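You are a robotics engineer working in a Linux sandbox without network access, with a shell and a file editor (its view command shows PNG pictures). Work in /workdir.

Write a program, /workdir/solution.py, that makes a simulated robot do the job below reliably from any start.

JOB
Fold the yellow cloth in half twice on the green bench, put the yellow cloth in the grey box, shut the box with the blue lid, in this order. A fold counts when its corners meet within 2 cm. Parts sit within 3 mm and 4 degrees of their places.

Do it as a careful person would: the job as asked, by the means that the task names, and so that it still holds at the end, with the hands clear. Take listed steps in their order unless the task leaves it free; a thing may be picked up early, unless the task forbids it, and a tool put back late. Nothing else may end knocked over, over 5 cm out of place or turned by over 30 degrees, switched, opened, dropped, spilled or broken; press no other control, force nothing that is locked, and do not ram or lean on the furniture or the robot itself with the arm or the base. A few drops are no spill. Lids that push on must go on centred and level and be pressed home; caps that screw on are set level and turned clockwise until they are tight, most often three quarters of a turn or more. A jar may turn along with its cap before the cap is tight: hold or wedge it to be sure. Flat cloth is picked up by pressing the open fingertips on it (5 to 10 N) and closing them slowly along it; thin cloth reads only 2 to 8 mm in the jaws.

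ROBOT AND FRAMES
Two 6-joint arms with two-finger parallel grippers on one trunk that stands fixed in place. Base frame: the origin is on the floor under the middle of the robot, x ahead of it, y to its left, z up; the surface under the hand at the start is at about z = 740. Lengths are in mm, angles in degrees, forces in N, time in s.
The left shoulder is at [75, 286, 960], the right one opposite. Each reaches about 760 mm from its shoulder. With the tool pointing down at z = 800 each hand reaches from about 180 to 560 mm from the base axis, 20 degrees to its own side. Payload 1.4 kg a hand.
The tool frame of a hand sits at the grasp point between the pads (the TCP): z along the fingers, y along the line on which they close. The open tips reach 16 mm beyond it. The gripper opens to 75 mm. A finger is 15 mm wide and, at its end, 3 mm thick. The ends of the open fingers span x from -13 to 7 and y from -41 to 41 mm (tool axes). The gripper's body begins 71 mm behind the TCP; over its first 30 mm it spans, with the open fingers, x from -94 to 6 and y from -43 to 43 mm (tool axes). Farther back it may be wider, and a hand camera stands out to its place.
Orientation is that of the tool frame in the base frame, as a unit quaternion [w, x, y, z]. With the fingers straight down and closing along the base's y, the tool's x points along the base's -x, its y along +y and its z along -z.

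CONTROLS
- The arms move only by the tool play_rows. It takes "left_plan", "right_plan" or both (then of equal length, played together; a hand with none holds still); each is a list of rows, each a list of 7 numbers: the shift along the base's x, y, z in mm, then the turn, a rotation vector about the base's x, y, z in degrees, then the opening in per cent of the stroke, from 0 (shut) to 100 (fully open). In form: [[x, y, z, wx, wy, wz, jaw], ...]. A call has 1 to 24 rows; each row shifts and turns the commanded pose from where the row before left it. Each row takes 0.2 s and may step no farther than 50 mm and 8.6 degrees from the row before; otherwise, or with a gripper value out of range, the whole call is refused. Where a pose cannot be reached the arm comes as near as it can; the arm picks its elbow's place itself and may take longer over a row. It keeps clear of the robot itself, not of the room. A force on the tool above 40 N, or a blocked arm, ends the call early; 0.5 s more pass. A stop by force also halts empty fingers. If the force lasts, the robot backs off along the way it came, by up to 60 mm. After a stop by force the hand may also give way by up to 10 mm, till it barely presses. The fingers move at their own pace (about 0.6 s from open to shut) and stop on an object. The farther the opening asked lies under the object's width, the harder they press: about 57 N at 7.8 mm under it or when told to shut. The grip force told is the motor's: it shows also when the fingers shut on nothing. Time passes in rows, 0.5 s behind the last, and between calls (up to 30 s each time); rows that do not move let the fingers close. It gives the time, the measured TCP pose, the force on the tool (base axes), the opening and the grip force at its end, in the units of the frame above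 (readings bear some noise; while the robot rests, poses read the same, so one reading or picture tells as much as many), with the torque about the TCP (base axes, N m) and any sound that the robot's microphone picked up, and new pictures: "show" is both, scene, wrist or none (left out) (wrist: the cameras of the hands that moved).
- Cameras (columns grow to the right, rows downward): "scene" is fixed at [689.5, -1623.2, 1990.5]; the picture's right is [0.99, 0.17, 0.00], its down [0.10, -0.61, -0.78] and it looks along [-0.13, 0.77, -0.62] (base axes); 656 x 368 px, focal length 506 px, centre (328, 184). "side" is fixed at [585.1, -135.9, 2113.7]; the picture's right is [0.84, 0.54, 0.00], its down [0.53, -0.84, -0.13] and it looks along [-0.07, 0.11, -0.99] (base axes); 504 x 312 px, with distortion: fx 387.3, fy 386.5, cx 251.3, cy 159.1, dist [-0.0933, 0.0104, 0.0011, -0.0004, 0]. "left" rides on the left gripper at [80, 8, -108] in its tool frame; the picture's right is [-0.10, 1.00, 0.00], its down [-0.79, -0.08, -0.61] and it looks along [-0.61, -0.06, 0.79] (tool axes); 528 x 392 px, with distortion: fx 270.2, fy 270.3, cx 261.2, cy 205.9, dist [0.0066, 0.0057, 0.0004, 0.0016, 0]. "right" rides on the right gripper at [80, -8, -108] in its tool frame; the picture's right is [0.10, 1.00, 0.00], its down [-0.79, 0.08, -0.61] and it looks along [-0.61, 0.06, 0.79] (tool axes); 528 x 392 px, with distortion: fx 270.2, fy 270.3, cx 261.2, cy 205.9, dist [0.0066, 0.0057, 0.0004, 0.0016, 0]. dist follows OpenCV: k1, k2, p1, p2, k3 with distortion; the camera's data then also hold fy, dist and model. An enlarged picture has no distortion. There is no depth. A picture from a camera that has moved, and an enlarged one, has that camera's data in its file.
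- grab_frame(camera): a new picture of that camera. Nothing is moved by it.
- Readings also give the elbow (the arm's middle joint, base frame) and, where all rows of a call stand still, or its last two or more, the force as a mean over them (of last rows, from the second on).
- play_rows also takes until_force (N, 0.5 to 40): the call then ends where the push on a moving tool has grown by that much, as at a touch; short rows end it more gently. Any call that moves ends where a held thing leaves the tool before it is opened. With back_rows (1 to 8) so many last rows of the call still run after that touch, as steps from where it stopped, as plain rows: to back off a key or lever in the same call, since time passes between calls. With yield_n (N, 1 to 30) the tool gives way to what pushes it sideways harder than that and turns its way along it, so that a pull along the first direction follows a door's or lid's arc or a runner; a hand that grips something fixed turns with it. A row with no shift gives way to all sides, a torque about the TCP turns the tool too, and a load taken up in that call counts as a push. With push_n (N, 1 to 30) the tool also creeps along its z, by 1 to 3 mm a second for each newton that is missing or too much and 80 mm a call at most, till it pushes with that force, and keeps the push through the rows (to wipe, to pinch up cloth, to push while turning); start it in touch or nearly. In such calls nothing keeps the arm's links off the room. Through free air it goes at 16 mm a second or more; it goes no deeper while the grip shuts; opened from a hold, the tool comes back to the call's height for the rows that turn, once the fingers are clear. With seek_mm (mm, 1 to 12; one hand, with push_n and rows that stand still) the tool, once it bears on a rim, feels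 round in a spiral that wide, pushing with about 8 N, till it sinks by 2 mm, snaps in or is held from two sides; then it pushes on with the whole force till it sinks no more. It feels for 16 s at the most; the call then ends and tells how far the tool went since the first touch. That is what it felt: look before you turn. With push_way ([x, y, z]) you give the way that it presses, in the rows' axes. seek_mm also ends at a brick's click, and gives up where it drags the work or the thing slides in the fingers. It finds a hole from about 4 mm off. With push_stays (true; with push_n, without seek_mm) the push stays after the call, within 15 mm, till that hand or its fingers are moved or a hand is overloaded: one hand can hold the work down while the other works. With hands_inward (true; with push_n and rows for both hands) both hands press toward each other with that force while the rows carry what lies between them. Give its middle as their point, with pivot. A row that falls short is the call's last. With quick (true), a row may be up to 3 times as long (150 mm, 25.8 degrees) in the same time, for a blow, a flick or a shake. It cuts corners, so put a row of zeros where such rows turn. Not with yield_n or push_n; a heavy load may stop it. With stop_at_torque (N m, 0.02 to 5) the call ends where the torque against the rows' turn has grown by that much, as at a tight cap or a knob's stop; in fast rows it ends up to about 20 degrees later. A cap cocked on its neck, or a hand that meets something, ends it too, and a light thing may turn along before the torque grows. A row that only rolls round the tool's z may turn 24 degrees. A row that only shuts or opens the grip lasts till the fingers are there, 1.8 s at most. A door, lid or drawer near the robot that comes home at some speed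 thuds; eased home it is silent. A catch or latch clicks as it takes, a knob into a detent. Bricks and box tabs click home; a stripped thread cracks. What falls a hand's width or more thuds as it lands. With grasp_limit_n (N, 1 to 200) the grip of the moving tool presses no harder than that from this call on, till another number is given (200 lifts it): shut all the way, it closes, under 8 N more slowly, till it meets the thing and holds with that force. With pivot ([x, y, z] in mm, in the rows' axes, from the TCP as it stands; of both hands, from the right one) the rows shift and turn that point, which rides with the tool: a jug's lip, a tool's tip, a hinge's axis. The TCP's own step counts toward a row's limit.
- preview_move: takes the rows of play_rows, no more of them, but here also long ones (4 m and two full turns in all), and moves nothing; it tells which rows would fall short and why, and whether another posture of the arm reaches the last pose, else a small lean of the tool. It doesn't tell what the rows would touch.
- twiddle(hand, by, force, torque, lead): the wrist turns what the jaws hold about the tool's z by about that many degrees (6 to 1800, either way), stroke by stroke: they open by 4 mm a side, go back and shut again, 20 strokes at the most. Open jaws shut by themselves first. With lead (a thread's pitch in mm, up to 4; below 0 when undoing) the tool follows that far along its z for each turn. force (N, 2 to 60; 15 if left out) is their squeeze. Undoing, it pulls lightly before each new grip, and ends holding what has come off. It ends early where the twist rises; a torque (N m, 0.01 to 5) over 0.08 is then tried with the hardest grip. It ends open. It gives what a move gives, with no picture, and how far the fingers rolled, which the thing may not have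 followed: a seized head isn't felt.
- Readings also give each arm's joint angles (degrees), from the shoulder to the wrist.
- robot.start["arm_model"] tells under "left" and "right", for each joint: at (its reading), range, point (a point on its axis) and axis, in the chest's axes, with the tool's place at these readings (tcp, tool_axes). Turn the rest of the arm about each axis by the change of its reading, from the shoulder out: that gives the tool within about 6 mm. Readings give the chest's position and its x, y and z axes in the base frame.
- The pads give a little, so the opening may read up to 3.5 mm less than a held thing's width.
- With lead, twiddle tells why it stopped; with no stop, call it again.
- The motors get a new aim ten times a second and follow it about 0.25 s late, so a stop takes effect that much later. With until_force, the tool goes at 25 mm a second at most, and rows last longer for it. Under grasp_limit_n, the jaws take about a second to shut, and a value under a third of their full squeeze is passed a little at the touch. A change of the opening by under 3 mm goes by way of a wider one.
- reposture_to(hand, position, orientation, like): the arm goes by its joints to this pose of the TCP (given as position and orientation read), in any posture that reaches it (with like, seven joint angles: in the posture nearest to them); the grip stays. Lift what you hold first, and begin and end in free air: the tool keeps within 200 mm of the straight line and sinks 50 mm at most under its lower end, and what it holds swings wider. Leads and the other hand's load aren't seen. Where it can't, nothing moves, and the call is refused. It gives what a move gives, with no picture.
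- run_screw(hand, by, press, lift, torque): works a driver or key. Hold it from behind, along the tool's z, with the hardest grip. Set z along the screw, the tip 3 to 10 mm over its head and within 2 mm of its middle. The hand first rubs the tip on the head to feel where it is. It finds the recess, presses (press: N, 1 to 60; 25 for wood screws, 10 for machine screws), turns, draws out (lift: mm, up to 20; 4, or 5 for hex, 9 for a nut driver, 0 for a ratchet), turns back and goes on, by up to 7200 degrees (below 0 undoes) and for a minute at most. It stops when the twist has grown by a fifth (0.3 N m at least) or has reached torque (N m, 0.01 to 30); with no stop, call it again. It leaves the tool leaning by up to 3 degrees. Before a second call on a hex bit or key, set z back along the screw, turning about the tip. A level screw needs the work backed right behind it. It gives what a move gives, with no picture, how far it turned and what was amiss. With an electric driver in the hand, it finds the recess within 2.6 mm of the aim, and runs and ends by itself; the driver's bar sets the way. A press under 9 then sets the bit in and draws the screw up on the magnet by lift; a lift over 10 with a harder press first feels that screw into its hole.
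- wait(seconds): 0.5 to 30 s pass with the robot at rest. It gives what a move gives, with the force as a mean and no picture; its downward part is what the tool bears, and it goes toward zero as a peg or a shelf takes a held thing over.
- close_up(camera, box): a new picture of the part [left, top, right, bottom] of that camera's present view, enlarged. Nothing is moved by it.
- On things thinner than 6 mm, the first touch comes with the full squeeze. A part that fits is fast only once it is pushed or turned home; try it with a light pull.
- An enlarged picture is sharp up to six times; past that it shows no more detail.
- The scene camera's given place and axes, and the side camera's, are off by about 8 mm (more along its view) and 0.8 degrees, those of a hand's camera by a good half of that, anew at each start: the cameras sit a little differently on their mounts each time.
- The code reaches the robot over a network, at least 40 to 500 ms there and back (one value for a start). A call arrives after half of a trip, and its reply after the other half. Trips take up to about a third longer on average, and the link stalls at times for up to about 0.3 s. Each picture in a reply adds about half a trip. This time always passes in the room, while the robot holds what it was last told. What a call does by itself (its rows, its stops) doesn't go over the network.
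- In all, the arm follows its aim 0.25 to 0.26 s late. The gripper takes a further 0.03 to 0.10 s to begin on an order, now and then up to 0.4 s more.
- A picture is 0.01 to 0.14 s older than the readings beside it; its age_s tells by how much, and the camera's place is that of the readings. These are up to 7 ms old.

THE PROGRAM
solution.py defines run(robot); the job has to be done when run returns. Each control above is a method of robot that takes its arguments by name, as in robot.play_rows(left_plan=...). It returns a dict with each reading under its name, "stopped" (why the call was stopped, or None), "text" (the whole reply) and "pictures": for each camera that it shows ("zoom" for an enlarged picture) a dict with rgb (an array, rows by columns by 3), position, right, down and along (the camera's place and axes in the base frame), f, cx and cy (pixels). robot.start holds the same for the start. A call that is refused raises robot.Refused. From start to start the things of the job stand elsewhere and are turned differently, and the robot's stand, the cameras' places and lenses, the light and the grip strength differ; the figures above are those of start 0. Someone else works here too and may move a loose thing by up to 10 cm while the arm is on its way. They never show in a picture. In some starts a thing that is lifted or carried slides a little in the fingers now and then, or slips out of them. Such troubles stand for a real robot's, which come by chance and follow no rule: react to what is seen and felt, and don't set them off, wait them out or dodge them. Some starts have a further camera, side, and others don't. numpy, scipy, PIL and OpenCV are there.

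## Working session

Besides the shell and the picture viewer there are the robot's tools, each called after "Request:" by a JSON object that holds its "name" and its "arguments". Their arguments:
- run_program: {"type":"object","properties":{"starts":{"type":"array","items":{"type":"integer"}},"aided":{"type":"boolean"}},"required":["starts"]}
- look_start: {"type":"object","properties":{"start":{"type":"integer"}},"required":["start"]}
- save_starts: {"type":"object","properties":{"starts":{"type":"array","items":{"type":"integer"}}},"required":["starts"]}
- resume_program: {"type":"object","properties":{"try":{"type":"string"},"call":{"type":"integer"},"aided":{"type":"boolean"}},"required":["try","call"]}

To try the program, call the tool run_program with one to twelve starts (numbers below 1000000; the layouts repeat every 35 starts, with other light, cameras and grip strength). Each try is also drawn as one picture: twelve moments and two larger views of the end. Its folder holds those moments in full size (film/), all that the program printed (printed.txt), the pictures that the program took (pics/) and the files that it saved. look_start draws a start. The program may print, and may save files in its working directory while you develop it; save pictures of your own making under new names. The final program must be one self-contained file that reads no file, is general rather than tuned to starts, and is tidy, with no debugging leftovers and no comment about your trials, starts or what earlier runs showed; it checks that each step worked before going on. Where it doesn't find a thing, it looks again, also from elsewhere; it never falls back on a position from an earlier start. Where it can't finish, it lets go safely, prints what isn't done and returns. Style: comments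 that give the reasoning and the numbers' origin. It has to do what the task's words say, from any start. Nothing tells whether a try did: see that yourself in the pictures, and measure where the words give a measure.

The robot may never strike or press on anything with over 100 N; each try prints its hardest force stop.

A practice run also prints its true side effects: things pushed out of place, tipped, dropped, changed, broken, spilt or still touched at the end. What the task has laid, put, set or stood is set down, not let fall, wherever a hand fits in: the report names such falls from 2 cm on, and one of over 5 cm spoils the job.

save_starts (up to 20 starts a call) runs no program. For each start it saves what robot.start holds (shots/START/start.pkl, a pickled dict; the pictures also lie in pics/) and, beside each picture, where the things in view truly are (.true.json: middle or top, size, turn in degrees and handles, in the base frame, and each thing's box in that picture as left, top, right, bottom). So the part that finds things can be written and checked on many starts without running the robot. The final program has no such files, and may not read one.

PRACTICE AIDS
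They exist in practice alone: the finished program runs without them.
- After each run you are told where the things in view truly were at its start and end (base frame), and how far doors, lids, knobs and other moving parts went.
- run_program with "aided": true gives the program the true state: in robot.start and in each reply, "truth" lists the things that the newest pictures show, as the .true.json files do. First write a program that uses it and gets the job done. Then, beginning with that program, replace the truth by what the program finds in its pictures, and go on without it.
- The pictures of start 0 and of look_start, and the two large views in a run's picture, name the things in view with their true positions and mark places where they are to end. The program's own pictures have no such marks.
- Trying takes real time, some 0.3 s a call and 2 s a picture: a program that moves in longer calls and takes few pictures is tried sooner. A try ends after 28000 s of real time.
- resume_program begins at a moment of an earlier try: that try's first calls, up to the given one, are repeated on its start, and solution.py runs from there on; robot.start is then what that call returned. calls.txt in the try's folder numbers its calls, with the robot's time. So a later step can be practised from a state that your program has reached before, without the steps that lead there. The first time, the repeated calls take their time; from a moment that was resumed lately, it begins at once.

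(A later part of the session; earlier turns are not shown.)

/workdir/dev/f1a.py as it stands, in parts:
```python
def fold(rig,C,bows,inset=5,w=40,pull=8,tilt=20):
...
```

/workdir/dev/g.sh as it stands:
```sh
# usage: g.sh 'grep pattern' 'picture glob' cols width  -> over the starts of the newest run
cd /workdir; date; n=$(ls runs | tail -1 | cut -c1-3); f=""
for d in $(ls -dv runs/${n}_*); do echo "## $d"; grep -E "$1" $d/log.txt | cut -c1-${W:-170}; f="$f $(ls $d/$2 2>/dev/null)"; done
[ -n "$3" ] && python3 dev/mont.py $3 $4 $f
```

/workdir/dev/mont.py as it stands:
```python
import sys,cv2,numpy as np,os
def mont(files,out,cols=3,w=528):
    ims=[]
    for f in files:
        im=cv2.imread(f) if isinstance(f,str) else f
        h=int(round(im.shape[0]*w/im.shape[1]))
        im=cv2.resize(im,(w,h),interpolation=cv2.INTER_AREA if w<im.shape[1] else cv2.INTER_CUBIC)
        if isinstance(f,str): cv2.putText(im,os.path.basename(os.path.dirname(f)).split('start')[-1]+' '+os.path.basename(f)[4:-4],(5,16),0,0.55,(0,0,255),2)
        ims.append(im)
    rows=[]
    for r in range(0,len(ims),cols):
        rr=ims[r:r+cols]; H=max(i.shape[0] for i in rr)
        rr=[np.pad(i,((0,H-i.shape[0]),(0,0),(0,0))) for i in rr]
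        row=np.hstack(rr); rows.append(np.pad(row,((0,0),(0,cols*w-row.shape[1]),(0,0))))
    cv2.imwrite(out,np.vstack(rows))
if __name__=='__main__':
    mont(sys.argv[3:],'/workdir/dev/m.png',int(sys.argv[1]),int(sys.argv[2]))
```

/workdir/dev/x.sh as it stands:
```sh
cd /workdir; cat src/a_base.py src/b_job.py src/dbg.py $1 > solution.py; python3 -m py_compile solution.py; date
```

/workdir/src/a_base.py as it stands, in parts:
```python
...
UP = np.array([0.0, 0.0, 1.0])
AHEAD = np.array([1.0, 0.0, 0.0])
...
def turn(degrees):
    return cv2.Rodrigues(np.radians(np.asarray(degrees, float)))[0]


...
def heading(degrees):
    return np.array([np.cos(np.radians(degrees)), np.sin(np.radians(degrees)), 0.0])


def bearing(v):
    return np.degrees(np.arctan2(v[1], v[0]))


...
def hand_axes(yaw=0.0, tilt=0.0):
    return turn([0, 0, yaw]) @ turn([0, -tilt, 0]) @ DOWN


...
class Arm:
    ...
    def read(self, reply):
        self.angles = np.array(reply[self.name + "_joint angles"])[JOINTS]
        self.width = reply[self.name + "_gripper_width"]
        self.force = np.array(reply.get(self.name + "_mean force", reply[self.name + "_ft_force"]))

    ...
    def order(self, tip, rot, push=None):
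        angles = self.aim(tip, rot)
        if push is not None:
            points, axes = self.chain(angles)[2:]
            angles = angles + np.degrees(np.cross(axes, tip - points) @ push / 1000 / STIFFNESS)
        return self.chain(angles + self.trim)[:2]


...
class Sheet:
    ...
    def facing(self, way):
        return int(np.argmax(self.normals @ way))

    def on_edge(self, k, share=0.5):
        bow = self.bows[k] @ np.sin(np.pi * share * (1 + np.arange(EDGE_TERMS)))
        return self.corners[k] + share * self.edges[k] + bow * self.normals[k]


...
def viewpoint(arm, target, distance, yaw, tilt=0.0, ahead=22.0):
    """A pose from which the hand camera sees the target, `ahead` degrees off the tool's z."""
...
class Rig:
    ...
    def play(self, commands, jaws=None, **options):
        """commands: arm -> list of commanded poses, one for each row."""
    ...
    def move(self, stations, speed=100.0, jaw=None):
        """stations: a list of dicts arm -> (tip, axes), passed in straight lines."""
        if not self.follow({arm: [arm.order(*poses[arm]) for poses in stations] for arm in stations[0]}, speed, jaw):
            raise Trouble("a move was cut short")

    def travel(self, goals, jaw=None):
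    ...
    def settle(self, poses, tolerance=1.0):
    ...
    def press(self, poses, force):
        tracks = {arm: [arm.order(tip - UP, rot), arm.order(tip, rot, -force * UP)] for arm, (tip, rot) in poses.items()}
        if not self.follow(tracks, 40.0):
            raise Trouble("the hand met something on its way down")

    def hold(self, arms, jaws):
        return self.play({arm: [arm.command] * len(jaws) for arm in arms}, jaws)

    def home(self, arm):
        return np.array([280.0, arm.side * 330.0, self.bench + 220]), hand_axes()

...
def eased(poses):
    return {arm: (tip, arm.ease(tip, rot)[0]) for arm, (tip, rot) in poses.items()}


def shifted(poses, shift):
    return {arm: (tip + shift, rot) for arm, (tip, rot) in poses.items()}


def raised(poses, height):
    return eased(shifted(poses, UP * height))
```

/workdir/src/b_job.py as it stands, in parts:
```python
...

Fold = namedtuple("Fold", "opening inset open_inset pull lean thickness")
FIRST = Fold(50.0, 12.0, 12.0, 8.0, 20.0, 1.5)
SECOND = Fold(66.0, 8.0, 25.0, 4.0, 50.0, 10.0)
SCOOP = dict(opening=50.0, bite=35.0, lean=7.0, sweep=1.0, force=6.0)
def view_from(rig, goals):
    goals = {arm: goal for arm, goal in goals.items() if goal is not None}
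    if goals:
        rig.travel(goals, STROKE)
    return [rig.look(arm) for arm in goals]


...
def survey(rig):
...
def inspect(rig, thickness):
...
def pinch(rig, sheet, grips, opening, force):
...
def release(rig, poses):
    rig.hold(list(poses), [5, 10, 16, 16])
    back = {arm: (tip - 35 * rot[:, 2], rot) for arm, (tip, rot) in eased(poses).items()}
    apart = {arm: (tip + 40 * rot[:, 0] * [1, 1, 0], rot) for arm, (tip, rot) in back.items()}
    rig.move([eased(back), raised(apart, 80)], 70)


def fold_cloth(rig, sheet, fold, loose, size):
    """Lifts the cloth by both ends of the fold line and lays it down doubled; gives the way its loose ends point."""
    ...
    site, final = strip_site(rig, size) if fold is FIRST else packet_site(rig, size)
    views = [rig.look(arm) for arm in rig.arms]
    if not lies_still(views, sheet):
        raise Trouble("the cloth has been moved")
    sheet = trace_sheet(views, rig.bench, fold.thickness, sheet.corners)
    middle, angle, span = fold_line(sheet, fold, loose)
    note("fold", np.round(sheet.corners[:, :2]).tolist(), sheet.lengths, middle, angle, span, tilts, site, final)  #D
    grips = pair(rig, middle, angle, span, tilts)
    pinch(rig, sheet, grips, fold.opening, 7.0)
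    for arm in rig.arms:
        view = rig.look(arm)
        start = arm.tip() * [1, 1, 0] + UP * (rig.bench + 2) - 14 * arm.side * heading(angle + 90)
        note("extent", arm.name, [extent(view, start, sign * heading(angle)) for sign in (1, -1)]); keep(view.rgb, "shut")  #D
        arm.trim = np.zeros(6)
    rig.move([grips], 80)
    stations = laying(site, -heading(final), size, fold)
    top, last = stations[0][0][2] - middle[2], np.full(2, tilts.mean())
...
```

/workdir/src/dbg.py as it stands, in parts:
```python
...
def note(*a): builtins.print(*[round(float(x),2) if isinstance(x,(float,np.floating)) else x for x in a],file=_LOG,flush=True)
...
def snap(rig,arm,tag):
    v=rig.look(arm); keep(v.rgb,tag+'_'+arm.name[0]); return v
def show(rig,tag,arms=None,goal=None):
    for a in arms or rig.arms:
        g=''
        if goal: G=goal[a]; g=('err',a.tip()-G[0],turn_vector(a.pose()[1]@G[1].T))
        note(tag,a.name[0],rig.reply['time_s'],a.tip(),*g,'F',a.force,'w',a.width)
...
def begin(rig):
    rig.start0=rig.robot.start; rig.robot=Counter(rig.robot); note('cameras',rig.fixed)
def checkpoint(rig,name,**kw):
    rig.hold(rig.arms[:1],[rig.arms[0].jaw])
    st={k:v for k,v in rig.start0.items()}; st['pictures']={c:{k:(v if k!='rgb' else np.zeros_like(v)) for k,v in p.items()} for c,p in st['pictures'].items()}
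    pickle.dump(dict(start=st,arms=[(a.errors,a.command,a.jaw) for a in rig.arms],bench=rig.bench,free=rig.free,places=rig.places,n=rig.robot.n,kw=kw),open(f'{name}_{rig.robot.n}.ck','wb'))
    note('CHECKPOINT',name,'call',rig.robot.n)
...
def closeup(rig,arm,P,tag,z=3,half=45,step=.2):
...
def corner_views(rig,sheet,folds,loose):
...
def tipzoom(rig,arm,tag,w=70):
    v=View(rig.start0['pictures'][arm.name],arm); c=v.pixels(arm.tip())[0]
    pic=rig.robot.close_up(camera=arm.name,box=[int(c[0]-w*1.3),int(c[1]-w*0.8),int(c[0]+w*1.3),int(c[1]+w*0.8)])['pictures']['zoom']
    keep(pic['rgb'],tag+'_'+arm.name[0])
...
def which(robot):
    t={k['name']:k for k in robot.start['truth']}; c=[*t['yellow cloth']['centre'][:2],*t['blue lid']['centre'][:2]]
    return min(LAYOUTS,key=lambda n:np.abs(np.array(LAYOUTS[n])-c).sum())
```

View /workdir/dev/m.png

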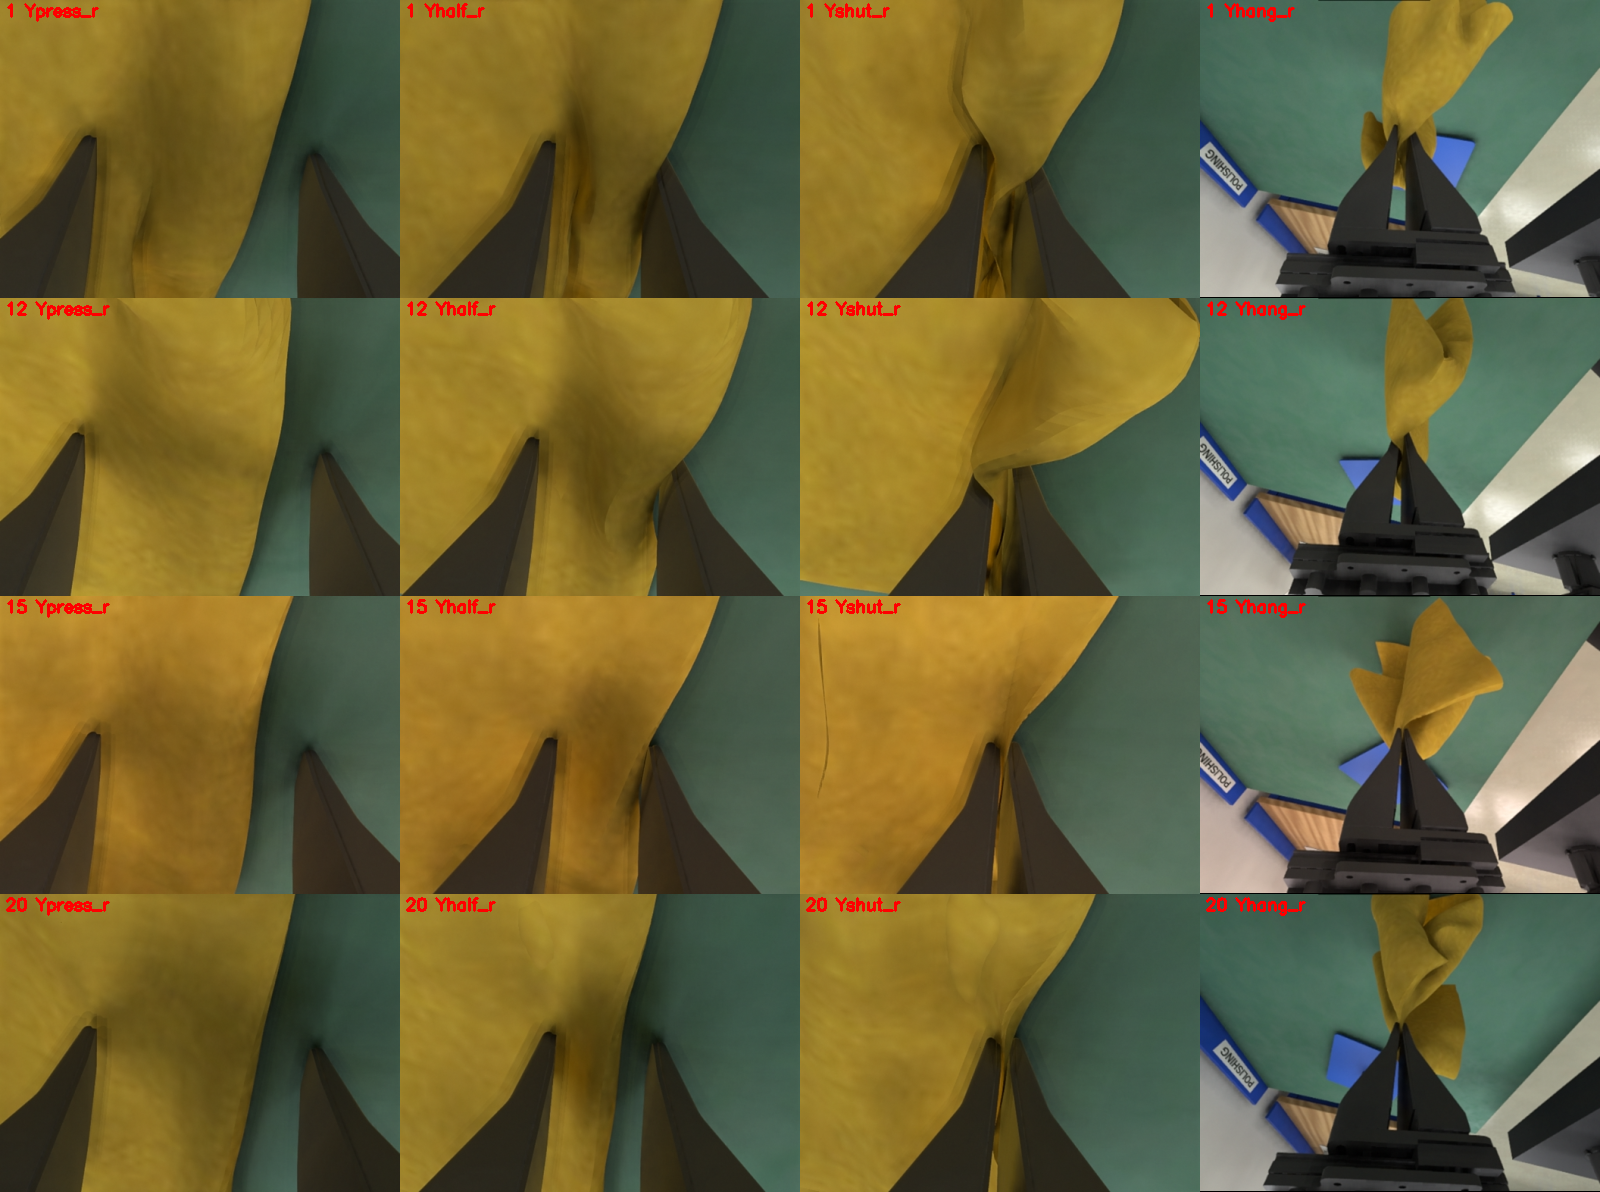

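```bash
cd /workdir && python3 - <<'E'
s=open('src/b_job.py').read()
s=s.replace('''Fold = namedtuple("Fold", "opening inset open_inset pull lean thickness")
FIRST = Fold(50.0, 12.0, 12.0, 8.0, 20.0, 1.5)
SECOND = Fold(66.0, 8.0, 25.0, 4.0, 50.0, 10.0)''','''Fold = namedtuple("Fold", "opening force inset open_inset pull lean thickness")
FIRST = Fold(38.0, 7.0, 12.0, 12.0, 8.0, 20.0, 1.5)
SECOND = Fold(66.0, 7.0, 8.0, 25.0, 4.0, 50.0, 10.0)''')
s=s.replace("pinch(rig, sheet, grips, fold.opening, 7.0)","pinch(rig, sheet, grips, fold.opening, fold.force)")
open('src/b_job.py','w').write(s)
E
cat > dev/e13.py <<'E'
# opening, force, open_inset | 4 layers: opening, force
VAR={1:(38,15,22,75,7),2:(38,25,22,75,15),12:(50,15,22,75,25),13:(50,25,22,50,25),14:(38,7,22,50,15),15:(38,15,14,60,20),20:(32,25,22,75,11),24:(44,20,22,40,25)}
def run(robot):
    global SECOND
    rig=Rig(robot); begin(rig); L,R=rig.arms
    V=VAR[which(robot)]; note('VAR',V)
    SECOND=SECOND._replace(opening=V[0],force=V[1],open_inset=V[2])
    sheet=survey(rig); size=sheet.lengths.mean(); note('bows',[sheet.bows[sheet.facing(w)] for w in (AHEAD,-AHEAD,heading(90),heading(-90))])
    loose=fold_cloth(rig,sheet,FIRST,AHEAD,size)
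    sheet=inspect(rig,10.0)
    k=sheet.facing(loose); a=L if loose[1]>0 else R; P=sheet.on_edge(k)
    view_from(rig,{a:viewpoint(a,P,300,-45*a.side,-5,14), rig.arms[a is L]:rig.home(rig.arms[a is L])}); closeup(rig,a,sheet.middle,'Xstrip',half=175,step=.6)
    sheet=inspect(rig,10.0)
    checkpoint(rig,'s1',sheet=(sheet.corners,sheet.bows),loose=loose,size=size)
    loose=fold_cloth(rig,sheet,SECOND,loose,size)
    sheet=inspect(rig,10.0); corner_views(rig,sheet,2,loose)
    checkpoint(rig,'s2',sheet=(sheet.corners,sheet.bows),loose=loose,size=size)
    g={R:(sheet.middle+3*UP,hand_axes(0,5))}
    rig.travel(raised(g,100),V[3]); rig.move([shifted(g,12*UP)],80); rig.settle(shifted(g,12*UP)); rig.press(g,V[4]); show(rig,'press',[R],g)
    rig.hold([R], list(np.linspace(V[3], 0, 2 + int(V[3] / 6))[1:]) + [0, 0]); show(rig,'shut',[R],g)
    rig.move([g,shifted(g,60*UP)],60); show(rig,'shut up',[R],g); snap(rig,R,'X4')
E
bash dev/x.sh dev/e13.py
```

```text
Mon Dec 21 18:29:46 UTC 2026
```

Request:
{"name": "run_program", "arguments": {"starts": [1,2,12,13,14,15,20,24], "aided": true}}

```text
start 1: the program ran to its end; ended at 146 s after 89 calls; force stops 0; side effects: gc cloth is still touched; picture: runs/025_start1/film.png
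truly, at the start (base frame, mm): yellow cloth middle [479.0, -72.0, 741.0]; green bench top [599.0, -50.0, 740.0], turned -90.0 degrees; box top [450.0, -370.0, 744.0], turned -90.0 degrees; blue lid middle [436.0, 246.0, 758.0], turned 1.0 degrees; grey box middle [450.0, -370.0, 762.0], turned -90.0 degrees
truly, at the end (base frame, mm): yellow cloth middle [447.0, 9.0, 772.0]; green bench top [599.0, -50.0, 740.0], turned -90.0 degrees; box top [450.0, -370.0, 744.0], turned -90.0 degrees; blue lid middle [436.0, 246.0, 758.0], turned 1.0 degrees; grey box middle [450.0, -370.0, 762.0], turned -90.0 degrees

start 2: the program crashed; ended at 115 s after 83 calls; force stops 0; side effects: none; picture: runs/025_start2/film.png
truly, at the start (base frame, mm): yellow cloth middle [447.0, -26.0, 741.0]; green bench top [549.0, -50.0, 740.0], turned -90.0 degrees; box top [400.0, -370.0, 744.0], turned -90.0 degrees; blue lid middle [412.0, 326.0, 758.0], turned -103.0 degrees; grey box middle [400.0, -370.0, 762.0], turned -90.0 degrees
truly, at the end (base frame, mm): yellow cloth middle [448.0, 63.0, 750.0]; green bench top [549.0, -50.0, 740.0], turned -90.0 degrees; box top [400.0, -370.0, 744.0], turned -90.0 degrees; blue lid middle [412.0, 326.0, 758.0], turned -103.0 degrees; grey box middle [400.0, -370.0, 762.0], turned -90.0 degrees
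Traceback (most recent call last):
  File "solution.py", line 1262, in run
    rig.travel(raised(g,100),V[3]); rig.move([shifted(g,12*UP)],80); rig.settle(shifted(g,12*UP)); rig.press(g,V[4]); show(rig,'press',[R],g)
                                    ~~~~~~~~^^^^^^^^^^^^^^^^^^^^^^^
  File "solution.py", line 570, in move
    if not self.follow({arm: [arm.order(*poses[arm]) for poses in stations] for arm in stations[0]}, speed, jaw):
                              ~~~~~~~~~^^^^^^^^^^^^^
  File "solution.py", line 197, in order
    angles = self.aim(tip, rot)
  File "solution.py", line 193, in aim
    raise Trouble(f"the {self.name} hand cannot reach {np.round(tip)}")
<run_path>.Trouble: the right hand cannot reach [446.  34. 756.]

start 12: the program ran to its end; ended at 150 s after 91 calls; force stops 0; side effects: gc cloth is still touched; picture: runs/025_start12/film.png
truly, at the start (base frame, mm): yellow cloth middle [458.0, -19.0, 741.0]; green bench top [599.0, 0.0, 740.0], turned -90.0 degrees; box top [450.0, -320.0, 744.0], turned -90.0 degrees; blue lid middle [472.0, 371.0, 758.0], turned 111.0 degrees; grey box middle [450.0, -320.0, 762.0], turned -90.0 degrees
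truly, at the end (base frame, mm): yellow cloth middle [457.0, -15.0, 770.0]; green bench top [599.0, 0.0, 740.0], turned -90.0 degrees; box top [450.0, -320.0, 744.0], turned -90.0 degrees; blue lid middle [472.0, 371.0, 758.0], turned 111.0 degrees; grey box middle [450.0, -320.0, 762.0], turned -90.0 degrees

start 13: the program crashed; ended at 133 s after 83 calls; force stops 0; side effects: none; picture: runs/025_start13/film.png
truly, at the start (base frame, mm): yellow cloth middle [426.0, -17.0, 741.0]; green bench top [599.0, 0.0, 740.0], turned -90.0 degrees; box top [450.0, -320.0, 744.0], turned -90.0 degrees; blue lid middle [504.0, 355.0, 758.0], turned 124.0 degrees; grey box middle [450.0, -320.0, 762.0], turned -90.0 degrees
truly, at the end (base frame, mm): yellow cloth middle [441.0, 62.0, 753.0]; green bench top [599.0, 0.0, 740.0], turned -90.0 degrees; box top [450.0, -320.0, 744.0], turned -90.0 degrees; blue lid middle [504.0, 355.0, 758.0], turned 124.0 degrees; grey box middle [450.0, -320.0, 762.0], turned -90.0 degrees
Traceback (most recent call last):
  File "solution.py", line 1262, in run
    rig.travel(raised(g,100),V[3]); rig.move([shifted(g,12*UP)],80); rig.settle(shifted(g,12*UP)); rig.press(g,V[4]); show(rig,'press',[R],g)
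                                    ~~~~~~~~^^^^^^^^^^^^^^^^^^^^^^^
  File "solution.py", line 570, in move
    if not self.follow({arm: [arm.order(*poses[arm]) for poses in stations] for arm in stations[0]}, speed, jaw):
                              ~~~~~~~~~^^^^^^^^^^^^^
  File "solution.py", line 197, in order
    angles = self.aim(tip, rot)
  File "solution.py", line 193, in aim
    raise Trouble(f"the {self.name} hand cannot reach {np.round(tip)}")
<run_path>.Trouble: the right hand cannot reach [447.  42. 756.]

start 14: the program ran to its end; ended at 139 s after 88 calls; force stops 0; side effects: gc cloth is still touched; picture: runs/025_start14/film.png
truly, at the start (base frame, mm): yellow cloth middle [416.0, -40.0, 741.0]; green bench top [549.0, -50.0, 740.0], turned -90.0 degrees; box top [400.0, -370.0, 744.0], turned -90.0 degrees; blue lid middle [440.0, 389.0, 758.0], turned -97.0 degrees; grey box middle [400.0, -370.0, 762.0], turned -90.0 degrees
truly, at the end (base frame, mm): yellow cloth middle [456.0, 1.0, 764.0]; green bench top [549.0, -50.0, 740.0], turned -90.0 degrees; box top [400.0, -370.0, 744.0], turned -90.0 degrees; blue lid middle [440.0, 389.0, 758.0], turned -97.0 degrees; grey box middle [400.0, -370.0, 762.0], turned -90.0 degrees

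start 15: the program ran to its end; ended at 154 s after 90 calls; force stops 0; side effects: gc cloth is still touched; picture: runs/025_start15/film.png
truly, at the start (base frame, mm): yellow cloth middle [434.0, -15.0, 741.0]; green bench top [599.0, 0.0, 740.0], turned -90.0 degrees; box top [450.0, -320.0, 744.0], turned -90.0 degrees; blue lid middle [448.0, 346.0, 758.0], turned -45.0 degrees; grey box middle [450.0, -320.0, 762.0], turned -90.0 degrees
truly, at the end (base frame, mm): yellow cloth middle [453.0, -32.0, 774.0]; green bench top [599.0, 0.0, 740.0], turned -90.0 degrees; box top [450.0, -320.0, 744.0], turned -90.0 degrees; blue lid middle [448.0, 346.0, 758.0], turned -45.0 degrees; grey box middle [450.0, -320.0, 762.0], turned -90.0 degrees

start 20: the program crashed; ended at 108 s after 67 calls; force stops 0; side effects: gc cloth is still touched; picture: runs/025_start20/film.png
truly, at the start (base frame, mm): yellow cloth middle [449.0, 33.0, 741.0]; green bench top [549.0, 0.0, 740.0], turned -90.0 degrees; box top [400.0, -320.0, 744.0], turned -90.0 degrees; blue lid middle [538.0, 372.0, 758.0], turned 163.0 degrees; grey box middle [400.0, -320.0, 762.0], turned -90.0 degrees
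truly, at the end (base frame, mm): yellow cloth middle [441.0, 10.0, 744.0]; green bench top [549.0, 0.0, 740.0], turned -90.0 degrees; box top [400.0, -320.0, 744.0], turned -90.0 degrees; blue lid middle [538.0, 372.0, 758.0], turned 163.0 degrees; grey box middle [400.0, -320.0, 762.0], turned -90.0 degrees
Traceback (most recent call last):
  File "solution.py", line 1258, in run
    loose=fold_cloth(rig,sheet,SECOND,loose,size)
  File "solution.py", line 905, in fold_cloth
    carry(rig, [pair(rig, middle + high * UP, angle, span + fold.pull, tilts) for high in (15, 60, 100, top)], 70)
    ~~~~~^^^^^^^^^^^^^^^^^^^^^^^^^^^^^^^^^^^^^^^^^^^^^^^^^^^^^^^^^^^^^^^^^^^^^^^^^^^^^^^^^^^^^^^^^^^^^^^^^^^^^^^^^
  File "solution.py", line 867, in carry
    rig.move([eased(poses) for poses in stations], speed)
    ~~~~~~~~^^^^^^^^^^^^^^^^^^^^^^^^^^^^^^^^^^^^^^^^^^^^^
  File "solution.py", line 571, in move
    raise Trouble("a move was cut short")
<run_path>.Trouble: a move was cut short

start 24: the program crashed; ended at 158 s after 82 calls; force stops 0; side effects: gc cloth is still touched; picture: runs/025_start24/film.png
truly, at the start (base frame, mm): yellow cloth middle [454.0, -19.0, 741.0]; green bench top [599.0, 0.0, 740.0], turned -90.0 degrees; box top [450.0, -320.0, 744.0], turned -90.0 degrees; blue lid middle [629.0, 313.0, 758.0], turned -155.0 degrees; grey box middle [450.0, -320.0, 762.0], turned -90.0 degrees
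truly, at the end (base frame, mm): yellow cloth middle [307.0, -272.0, 815.0]; green bench top [599.0, 0.0, 740.0], turned -90.0 degrees; box top [450.0, -320.0, 744.0], turned -90.0 degrees; blue lid middle [629.0, 313.0, 758.0], turned -155.0 degrees; grey box middle [450.0, -320.0, 762.0], turned -90.0 degrees
Traceback (most recent call last):
  File "solution.py", line 1259, in run
    sheet=inspect(rig,10.0); corner_views(rig,sheet,2,loose)
  File "solution.py", line 738, in inspect
    raise Trouble("the cloth is not to be seen")
<run_path>.Trouble: the cloth is not to be seen
```

```bash
cd /workdir && W=200 bash dev/g.sh '^(VAR|shut|TROU|extent|bows|strip)' 'z*X*.png' 6 320 | sed -E 's/\[.*err.*\] F/F/; s/array//g'
```

```text
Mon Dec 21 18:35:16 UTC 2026
## runs/025_start1
VAR (38, 15, 22, 75, 7)
bows [([ 4.1, -1.2, -2.7,  0.2,  0.7]), ([-10.9,  -1.4,  -1.3,   0.2,   1.1]), ([-7.4, -1.5, -2. ,  0.3,  0.3]), ([ 3.2, -1.4, -2.5,  0.2,  0.3])]
strip site 28.61 [440.  -30.  739.1] -45
shut l 47.5 F [-0.4  0.3  8.2] w 2.2
shut r 47.5 F [-0.8 -0.1  8.2] w 2.3
extent left [128.0, 127.0]
extent right [130.0, 131.0]
shut l 97.7 F [ 0.2 -0.1 15.7] w 1.7
shut r 97.7 F [-1.5 -0.7 15.9] w 4.0
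extent left [131.0, 127.0]
extent right [None, 135.0]
shut r 143.1 F [1.2 1.2 6.6] w 7.8
shut up r 145.5 F [3.7 3.2 0.3] w 7.5
## runs/025_start2
VAR (38, 25, 22, 75, 15)
bows [([ 4.3, -1.3, -2.7,  0.2,  0.7]), ([-11.1,  -1.4,  -1.3,   0.1,   1. ]), ([-7.5, -1.4, -2. ,  0.3,  0.3]), ([ 3. , -1.4, -2.5,  0.2,  0.2])]
strip site 22.0 [440.    0.  740.7] -45
shut l 42.5 F [-0.6  0.1  6.7] w 2.3
shut r 42.5 F [-0.2 -0.2  8.8] w 2.2
extent left [128.0, 124.0]
extent right [128.0, 131.0]
shut l 86.0 F [-0.   0.2 28.1] w 1.8
shut r 86.0 F [-2.8 -1.6 25.2] w 2.0
extent left [106.0, 111.0]
extent right [127.0, 138.0]
## runs/025_start12
VAR (50, 15, 22, 75, 25)
bows [([ 4.3, -1.3, -2.7,  0.2,  0.8]), ([-11. ,  -1.4,  -1.3,   0.1,   1. ]), ([-7.4, -1.5, -2. ,  0.3,  0.3]), ([ 3.1, -1.4, -2.5,  0.2,  0.2])]
strip site 22.0 [440.    0.  740.8] 45
shut l 45.1 F [-0.5  0.5  7.5] w 2.0
shut r 45.1 F [-0.5 -0.2  7.9] w 2.3
extent left [129.0, 127.0]
extent right [129.0, 129.0]
shut l 94.8 F [ 0.4 -0.5 17.1] w 4.5
shut r 94.8 F [-1.6 -0.8 19.2] w 4.5
extent left [129.0, 134.0]
extent right [124.0, 125.0]
shut r 145.9 F [-0.3  0.3 24.2] w 4.2
shut up r 149.5 F [-5.1 -4.4 -0.1] w 4.1
## runs/025_start13
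VAR (50, 25, 22, 50, 25)
bows [([ 4.5, -1.4, -2.6,  0.2,  0.7]), ([-11. ,  -1.4,  -1.3,   0.2,   1.1]), ([-7.3, -1.5, -2. ,  0.3,  0.3]), ([ 2.9, -1.4, -2.5,  0.2,  0.2])]
strip site 22.0 [440.    0.  740.5] -45
shut l 49.0 F [-0.5  0.3  7.2] w 2.0
shut r 49.0 F [-0.   0.1  7.3] w 1.9
extent left [128.0, 126.0]
extent right [131.0, 129.0]
shut l 102.3 F [-1.2  0.  33.5] w 2.2
shut r 102.3 F [-1.1 -0.4 24.7] w 4.9
extent left [108.0, None]
extent right [130.0, 139.0]
## runs/025_start14
VAR (38, 7, 22, 50, 15)
bows [([ 4.6, -1.4, -2.6,  0.2,  0.8]), ([-10.7,  -1.5,  -1.3,   0.1,   1.1]), ([-7.5, -1.4, -2. ,  0.2,  0.3]), ([ 3. , -1.4, -2.5,  0.2,  0.3])]
strip site 22.24 [440.  10. 740.] -45
shut l 49.8 F [-0.5  0.1  9.1] w 5.6
shut r 49.8 F [-0.4  0.1  8.8] w 2.3
extent left [128.0, 132.0]
extent right [131.0, 131.0]
shut l 97.9 F [-1.8  0.9 11.2] w 2.2
shut r 97.9 F [ 0.8 -0.1  8.7] w 2.4
extent left [None, 150.0]
extent right [None, 142.0]
shut r 135.7 F [-0.4 -0.4 14.8] w 8.5
shut up r 138.7 F [-7.3 -4.7 -0.2] w 7.8
## runs/025_start15
VAR (38, 15, 14, 60, 20)
bows [([ 4.4, -1.3, -2.7,  0.2,  0.7]), ([-11.3,  -1.3,  -1.4,   0.2,   1. ]), ([-7.6, -1.4, -2.1,  0.3,  0.3]), ([ 3. , -1.4, -2.5,  0.2,  0.3])]
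strip site 24.49 [450. -20. 740.] 45
shut l 55.2 F [ 0.  -0.1  8. ] w 1.8
shut r 55.2 F [-0.1 -0.2  8.6] w 2.1
extent left [130.0, 127.0]
extent right [130.0, 131.0]
shut l 108.2 F [-0.4  0.4 14.2] w 2.1
shut r 108.2 F [-0.1 -0.4 15.8] w 1.8
extent left [137.0, 141.0]
extent right [123.0, None]
shut r 150.6 F [ 0.9 -0.3 19.9] w 3.3
shut up r 154.0 F [-3.1 -2.6 -0.4] w 3.3
## runs/025_start20
VAR (32, 25, 22, 75, 11)
bows [([ 4.1, -1.2, -2.7,  0.2,  0.7]), ([-11. ,  -1.3,  -1.3,   0.2,   1.1]), ([-7.3, -1.4, -1.9,  0.3,  0.4]), ([ 3.1, -1.5, -2.5,  0.2,  0.2])]
strip site 22.0 [440.    0.  740.4] 45
shut l 51.7 F [-0.1  0.3  9.1] w 2.0
shut r 51.7 F [ 0.1 -0.1  8.7] w 2.2
extent left [130.0, 127.0]
extent right [129.0, 129.0]
shut l 102.6 F [ 0.3  0.3 25.9] w 1.9
shut r 102.6 F [-4.1 -3.6 31.9] w 5.5
extent left [128.0, 142.0]
extent right [111.0, 122.0]
## runs/025_start24
VAR (44, 20, 22, 40, 25)
bows [([ 4.4, -1.4, -2.6,  0.2,  0.7]), ([-11. ,  -1.3,  -1.3,   0.2,   1. ]), ([-7.3, -1.4, -2. ,  0.3,  0.3]), ([ 3. , -1.5, -2.5,  0.2,  0.3])]
strip site 22.0 [440.    0.  740.3] -45
shut l 58.6 F [-0.2 -0.2  8.1] w 2.2
shut r 58.6 F [-1.2 -0.3  8. ] w 2.0
extent left [127.0, 125.0]
extent right [129.0, 130.0]
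shut l 121.5 F [ 0.5 -0.2 20.9] w 5.8
shut r 121.5 F [-1.7 -0.6 19.9] w 2.2
extent left [None, 127.0]
extent right [131.0, 134.0]
```

View /workdir/dev/m.png

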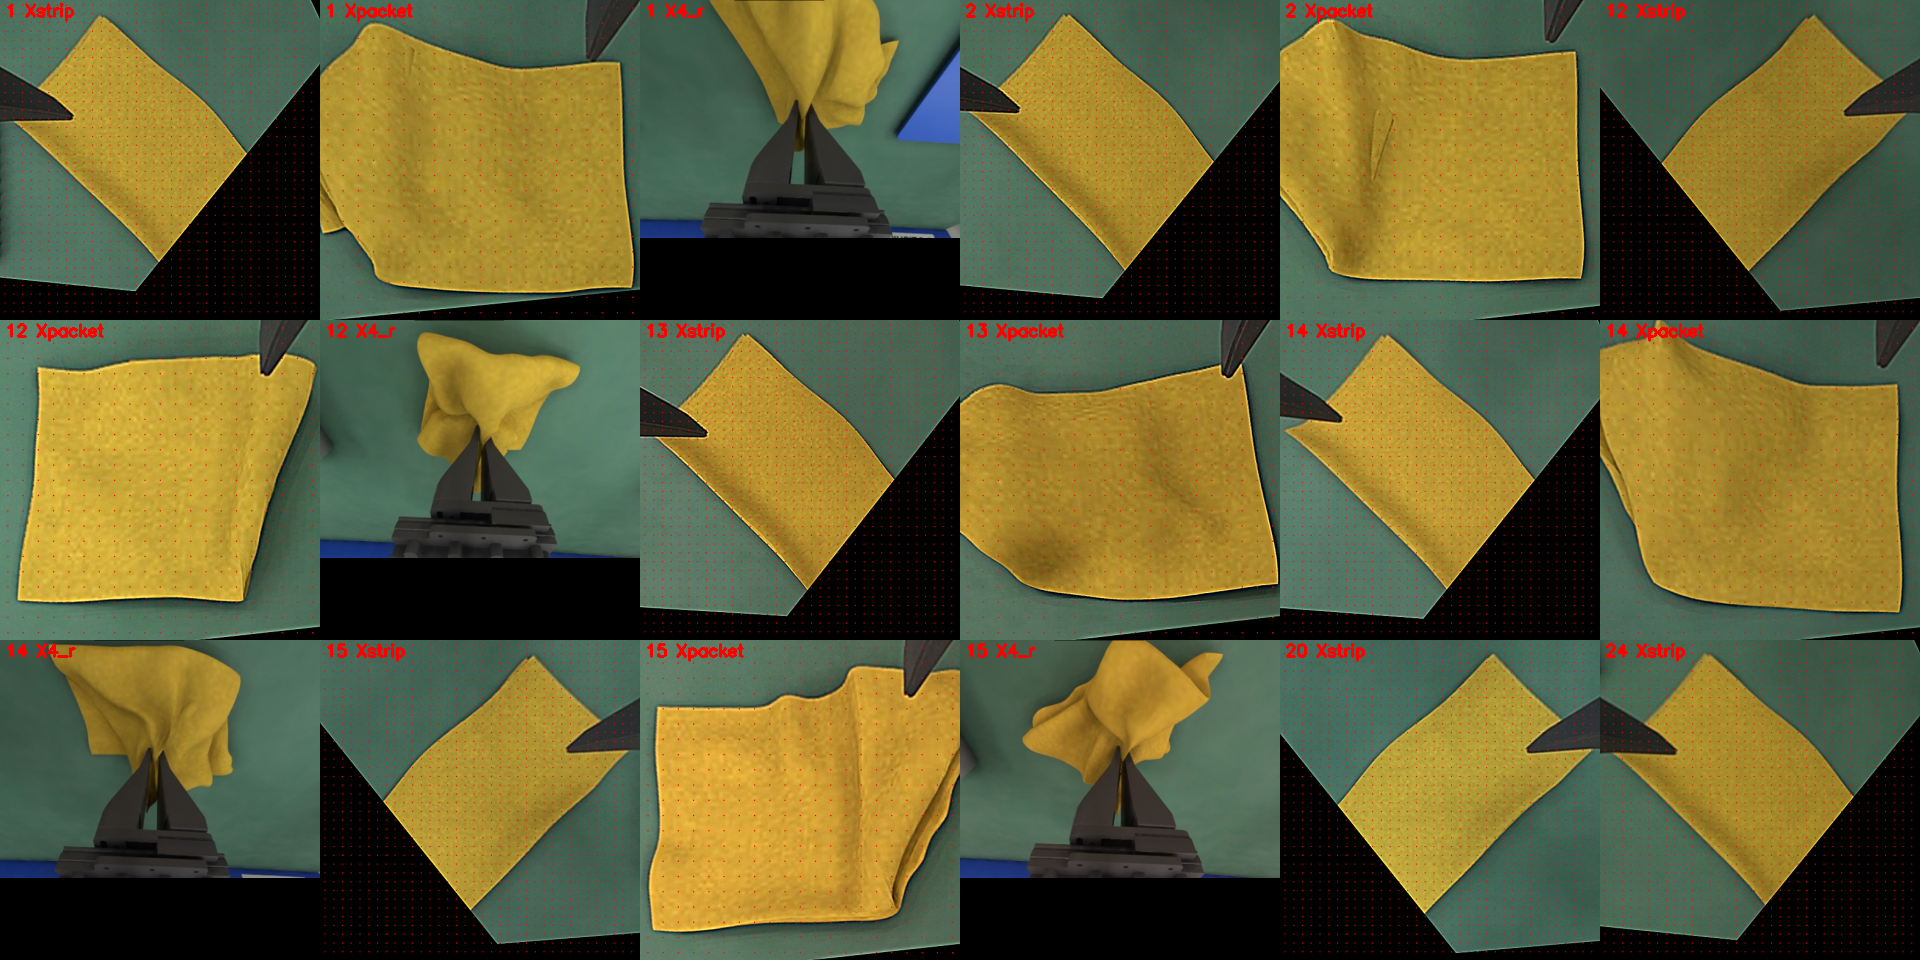

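```bash
cd /workdir && cat > dev/e14.py <<'E'
# per round: opening, bite, force, tilt, (lean,sweep) left, (lean,sweep) right
VAR={1:[(35,25,8,10,(2,1),(2,0)),(50,40,8,10,(2,1),(2,0))],
     2:[(35,25,16,10,(2,1),(2,0)),(50,40,16,10,(2,1),(2,0))],
     12:[(35,25,16,10,(5,1),(5,0)),(50,40,16,10,(5,1),(5,0))],
     13:[(25,17,12,10,(3,1),(3,0)),(70,60,16,10,(2,1),(2,0))],
     14:[(35,25,12,0,(3,1),(3,0)),(45,25,12,0,(3,1),(3,0))],
     15:[(35,25,12,25,(3,1),(3,0)),(45,25,12,25,(3,1),(3,0))]}
def run(robot):
    global strip_site
    rig=Rig(robot); begin(rig); L,R=rig.arms
    V=VAR[which(robot)]
    strip_site=lambda rig,size:(np.array([410.,0,rig.bench]),0)
    sheet=survey(rig); size=sheet.lengths.mean()
    loose=fold_cloth(rig,sheet,FIRST,AHEAD,size)
    for n,(opening,bite,force,tilt,*own) in enumerate(V):
        sheet=inspect(rig,10.0); note('VAR',V[n])
        if n==0: checkpoint(rig,'s1',sheet=(sheet.corners,sheet.bows),loose=loose,size=size)
        G={}; W={}
        for a,(lean,sw) in zip(rig.arms,own):
            k=sheet.facing(heading(90*a.side)); out=sheet.normals[k]; share=(0.15,0.4)[n]
            P=sheet.on_edge(k,share if a is L else 1-share)
            G[a]=(P-out*(bite-opening/2)+UP, turn(lean*np.cross(UP,out))@hand_axes(bearing(out)-90*a.side,tilt)); W[a]=(out,sw)
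        rig.travel(raised(G,70),opening); rig.move([shifted(G,8*UP)],80); rig.settle(shifted(G,8*UP)); rig.press(G,force); show(rig,'press',None,G)
        jaws=list(np.linspace(opening,0,2+int(opening/6))[1:])+[0,0]
        at=lambda a,j:G[a][0]-W[a][0]*W[a][1]*(opening-j)/2
        rig.play({a:[a.order(at(a,j),G[a][1],-force*UP) for j in jaws] for a in G},jaws)
        H={a:(at(a,0),G[a][1]) for a in G}; show(rig,'shut',None,H)
        up={a:(t+40*UP-10*W[a][0],r) for a,(t,r) in H.items()}
        rig.move([H,up],50); show(rig,'shut up',None,up)
        for a in G: tipzoom(rig,a,'X',90)
        dn={a:(t+8*UP+(bite-10)*W[a][0],turn(30*np.cross(UP,W[a][0]))@r) for a,(t,r) in H.items()}
        rig.move([eased(dn)],50); release(rig,dn)
    inspect(rig,10.0)
E
bash dev/x.sh dev/e14.py
```

```text
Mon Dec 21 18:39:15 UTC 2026
```

Request:
{"name": "run_program", "arguments": {"starts": [1,2,12,13,14,15], "aided": true}}

```text
start 1: the program ran to its end; ended at 109 s after 73 calls; force stops 0; side effects: none; picture: runs/026_start1/film.png
truly, at the start (base frame, mm): yellow cloth middle [479.0, -72.0, 741.0]; green bench top [599.0, -50.0, 740.0], turned -90.0 degrees; box top [450.0, -370.0, 744.0], turned -90.0 degrees; blue lid middle [436.0, 246.0, 758.0], turned 1.0 degrees; grey box middle [450.0, -370.0, 762.0], turned -90.0 degrees
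truly, at the end (base frame, mm): yellow cloth middle [419.0, -32.0, 743.0]; green bench top [599.0, -50.0, 740.0], turned -90.0 degrees; box top [450.0, -370.0, 744.0], turned -90.0 degrees; blue lid middle [433.0, 270.0, 758.0], turned 1.0 degrees; grey box middle [450.0, -370.0, 762.0], turned -90.0 degrees

start 2: the program ran to its end; ended at 107 s after 72 calls; force stops 0; side effects: none; picture: runs/026_start2/film.png
truly, at the start (base frame, mm): yellow cloth middle [447.0, -26.0, 741.0]; green bench top [549.0, -50.0, 740.0], turned -90.0 degrees; box top [400.0, -370.0, 744.0], turned -90.0 degrees; blue lid middle [412.0, 326.0, 758.0], turned -103.0 degrees; grey box middle [400.0, -370.0, 762.0], turned -90.0 degrees
truly, at the end (base frame, mm): yellow cloth middle [418.0, -42.0, 744.0]; green bench top [549.0, -50.0, 740.0], turned -90.0 degrees; box top [400.0, -370.0, 744.0], turned -90.0 degrees; blue lid middle [412.0, 326.0, 758.0], turned -103.0 degrees; grey box middle [400.0, -370.0, 762.0], turned -90.0 degrees

start 12: the program ran to its end; ended at 110 s after 73 calls; force stops 0; side effects: none; picture: runs/026_start12/film.png
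truly, at the start (base frame, mm): yellow cloth middle [458.0, -19.0, 741.0]; green bench top [599.0, 0.0, 740.0], turned -90.0 degrees; box top [450.0, -320.0, 744.0], turned -90.0 degrees; blue lid middle [472.0, 371.0, 758.0], turned 111.0 degrees; grey box middle [450.0, -320.0, 762.0], turned -90.0 degrees
truly, at the end (base frame, mm): yellow cloth middle [419.0, -14.0, 743.0]; green bench top [599.0, 0.0, 740.0], turned -90.0 degrees; box top [450.0, -320.0, 744.0], turned -90.0 degrees; blue lid middle [472.0, 371.0, 758.0], turned 111.0 degrees; grey box middle [450.0, -320.0, 762.0], turned -90.0 degrees

start 13: the program ran to its end; ended at 122 s after 75 calls; force stops 0; side effects: none; picture: runs/026_start13/film.png
truly, at the start (base frame, mm): yellow cloth middle [426.0, -17.0, 741.0]; green bench top [599.0, 0.0, 740.0], turned -90.0 degrees; box top [450.0, -320.0, 744.0], turned -90.0 degrees; blue lid middle [504.0, 355.0, 758.0], turned 124.0 degrees; grey box middle [450.0, -320.0, 762.0], turned -90.0 degrees
truly, at the end (base frame, mm): yellow cloth middle [424.0, 5.0, 744.0]; green bench top [599.0, 0.0, 740.0], turned -90.0 degrees; box top [450.0, -320.0, 744.0], turned -90.0 degrees; blue lid middle [504.0, 355.0, 758.0], turned 124.0 degrees; grey box middle [450.0, -320.0, 762.0], turned -90.0 degrees

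start 14: the program ran to its end; ended at 108 s after 74 calls; force stops 0; side effects: none; picture: runs/026_start14/film.png
truly, at the start (base frame, mm): yellow cloth middle [416.0, -40.0, 741.0]; green bench top [549.0, -50.0, 740.0], turned -90.0 degrees; box top [400.0, -370.0, 744.0], turned -90.0 degrees; blue lid middle [440.0, 389.0, 758.0], turned -97.0 degrees; grey box middle [400.0, -370.0, 762.0], turned -90.0 degrees
truly, at the end (base frame, mm): yellow cloth middle [421.0, 2.0, 743.0]; green bench top [549.0, -50.0, 740.0], turned -90.0 degrees; box top [400.0, -370.0, 744.0], turned -90.0 degrees; blue lid middle [440.0, 389.0, 758.0], turned -97.0 degrees; grey box middle [400.0, -370.0, 762.0], turned -90.0 degrees

start 15: the program ran to its end; ended at 123 s after 71 calls; force stops 0; side effects: none; picture: runs/026_start15/film.png
truly, at the start (base frame, mm): yellow cloth middle [434.0, -15.0, 741.0]; green bench top [599.0, 0.0, 740.0], turned -90.0 degrees; box top [450.0, -320.0, 744.0], turned -90.0 degrees; blue lid middle [448.0, 346.0, 758.0], turned -45.0 degrees; grey box middle [450.0, -320.0, 762.0], turned -90.0 degrees
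truly, at the end (base frame, mm): yellow cloth middle [416.0, -11.0, 743.0]; green bench top [599.0, 0.0, 740.0], turned -90.0 degrees; box top [450.0, -322.0, 744.0], turned -90.0 degrees; blue lid middle [448.0, 346.0, 758.0], turned -45.0 degrees; grey box middle [450.0, -322.0, 762.0], turned -90.0 degrees
```

```bash
cd /workdir && W=200 bash dev/g.sh '^(VAR|shut up|TROU)' 'z*X*.png' 4 400 | sed -E 's/\[.*err.*\] w/w/; s/array//g'
```

```text
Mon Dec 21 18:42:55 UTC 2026
## runs/026_start1
VAR (35, 25, 8, 10, (2, 1), (2, 0))
shut up l 73.7 w 2.3
shut up r 73.7 w 1.4
VAR (50, 40, 8, 10, (2, 1), (2, 0))
shut up l 98.3 w 2.5
shut up r 98.3 w 2.8
## runs/026_start2
VAR (35, 25, 16, 10, (2, 1), (2, 0))
shut up l 67.2 w 2.2
shut up r 67.2 w 1.7
VAR (50, 40, 16, 10, (2, 1), (2, 0))
shut up l 92.9 w 2.3
shut up r 92.9 w 2.7
## runs/026_start12
VAR (35, 25, 16, 10, (5, 1), (5, 0))
shut up l 73.3 w 2.2
shut up r 73.3 w 1.7
VAR (50, 40, 16, 10, (5, 1), (5, 0))
shut up l 99.6 w 3.0
shut up r 99.6 w 2.2
## runs/026_start13
VAR (25, 17, 12, 10, (3, 1), (3, 0))
shut up l 82.8 w 1.8
shut up r 82.8 w 0.5
VAR (70, 60, 16, 10, (2, 1), (2, 0))
shut up l 111.3 w 3.9
shut up r 111.3 w 4.1
## runs/026_start14
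VAR (35, 25, 12, 0, (3, 1), (3, 0))
shut up l 72.9 w 1.6
shut up r 72.9 w 2.2
VAR (45, 25, 12, 0, (3, 1), (3, 0))
shut up l 97.8 w 3.2
shut up r 97.8 w 2.2
## runs/026_start15
VAR (35, 25, 12, 25, (3, 1), (3, 0))
shut up l 84.7 w 2.6
shut up r 84.7 w 2.0
VAR (45, 25, 12, 25, (3, 1), (3, 0))
shut up l 111.1 w 2.9
shut up r 111.1 w 2.2
```

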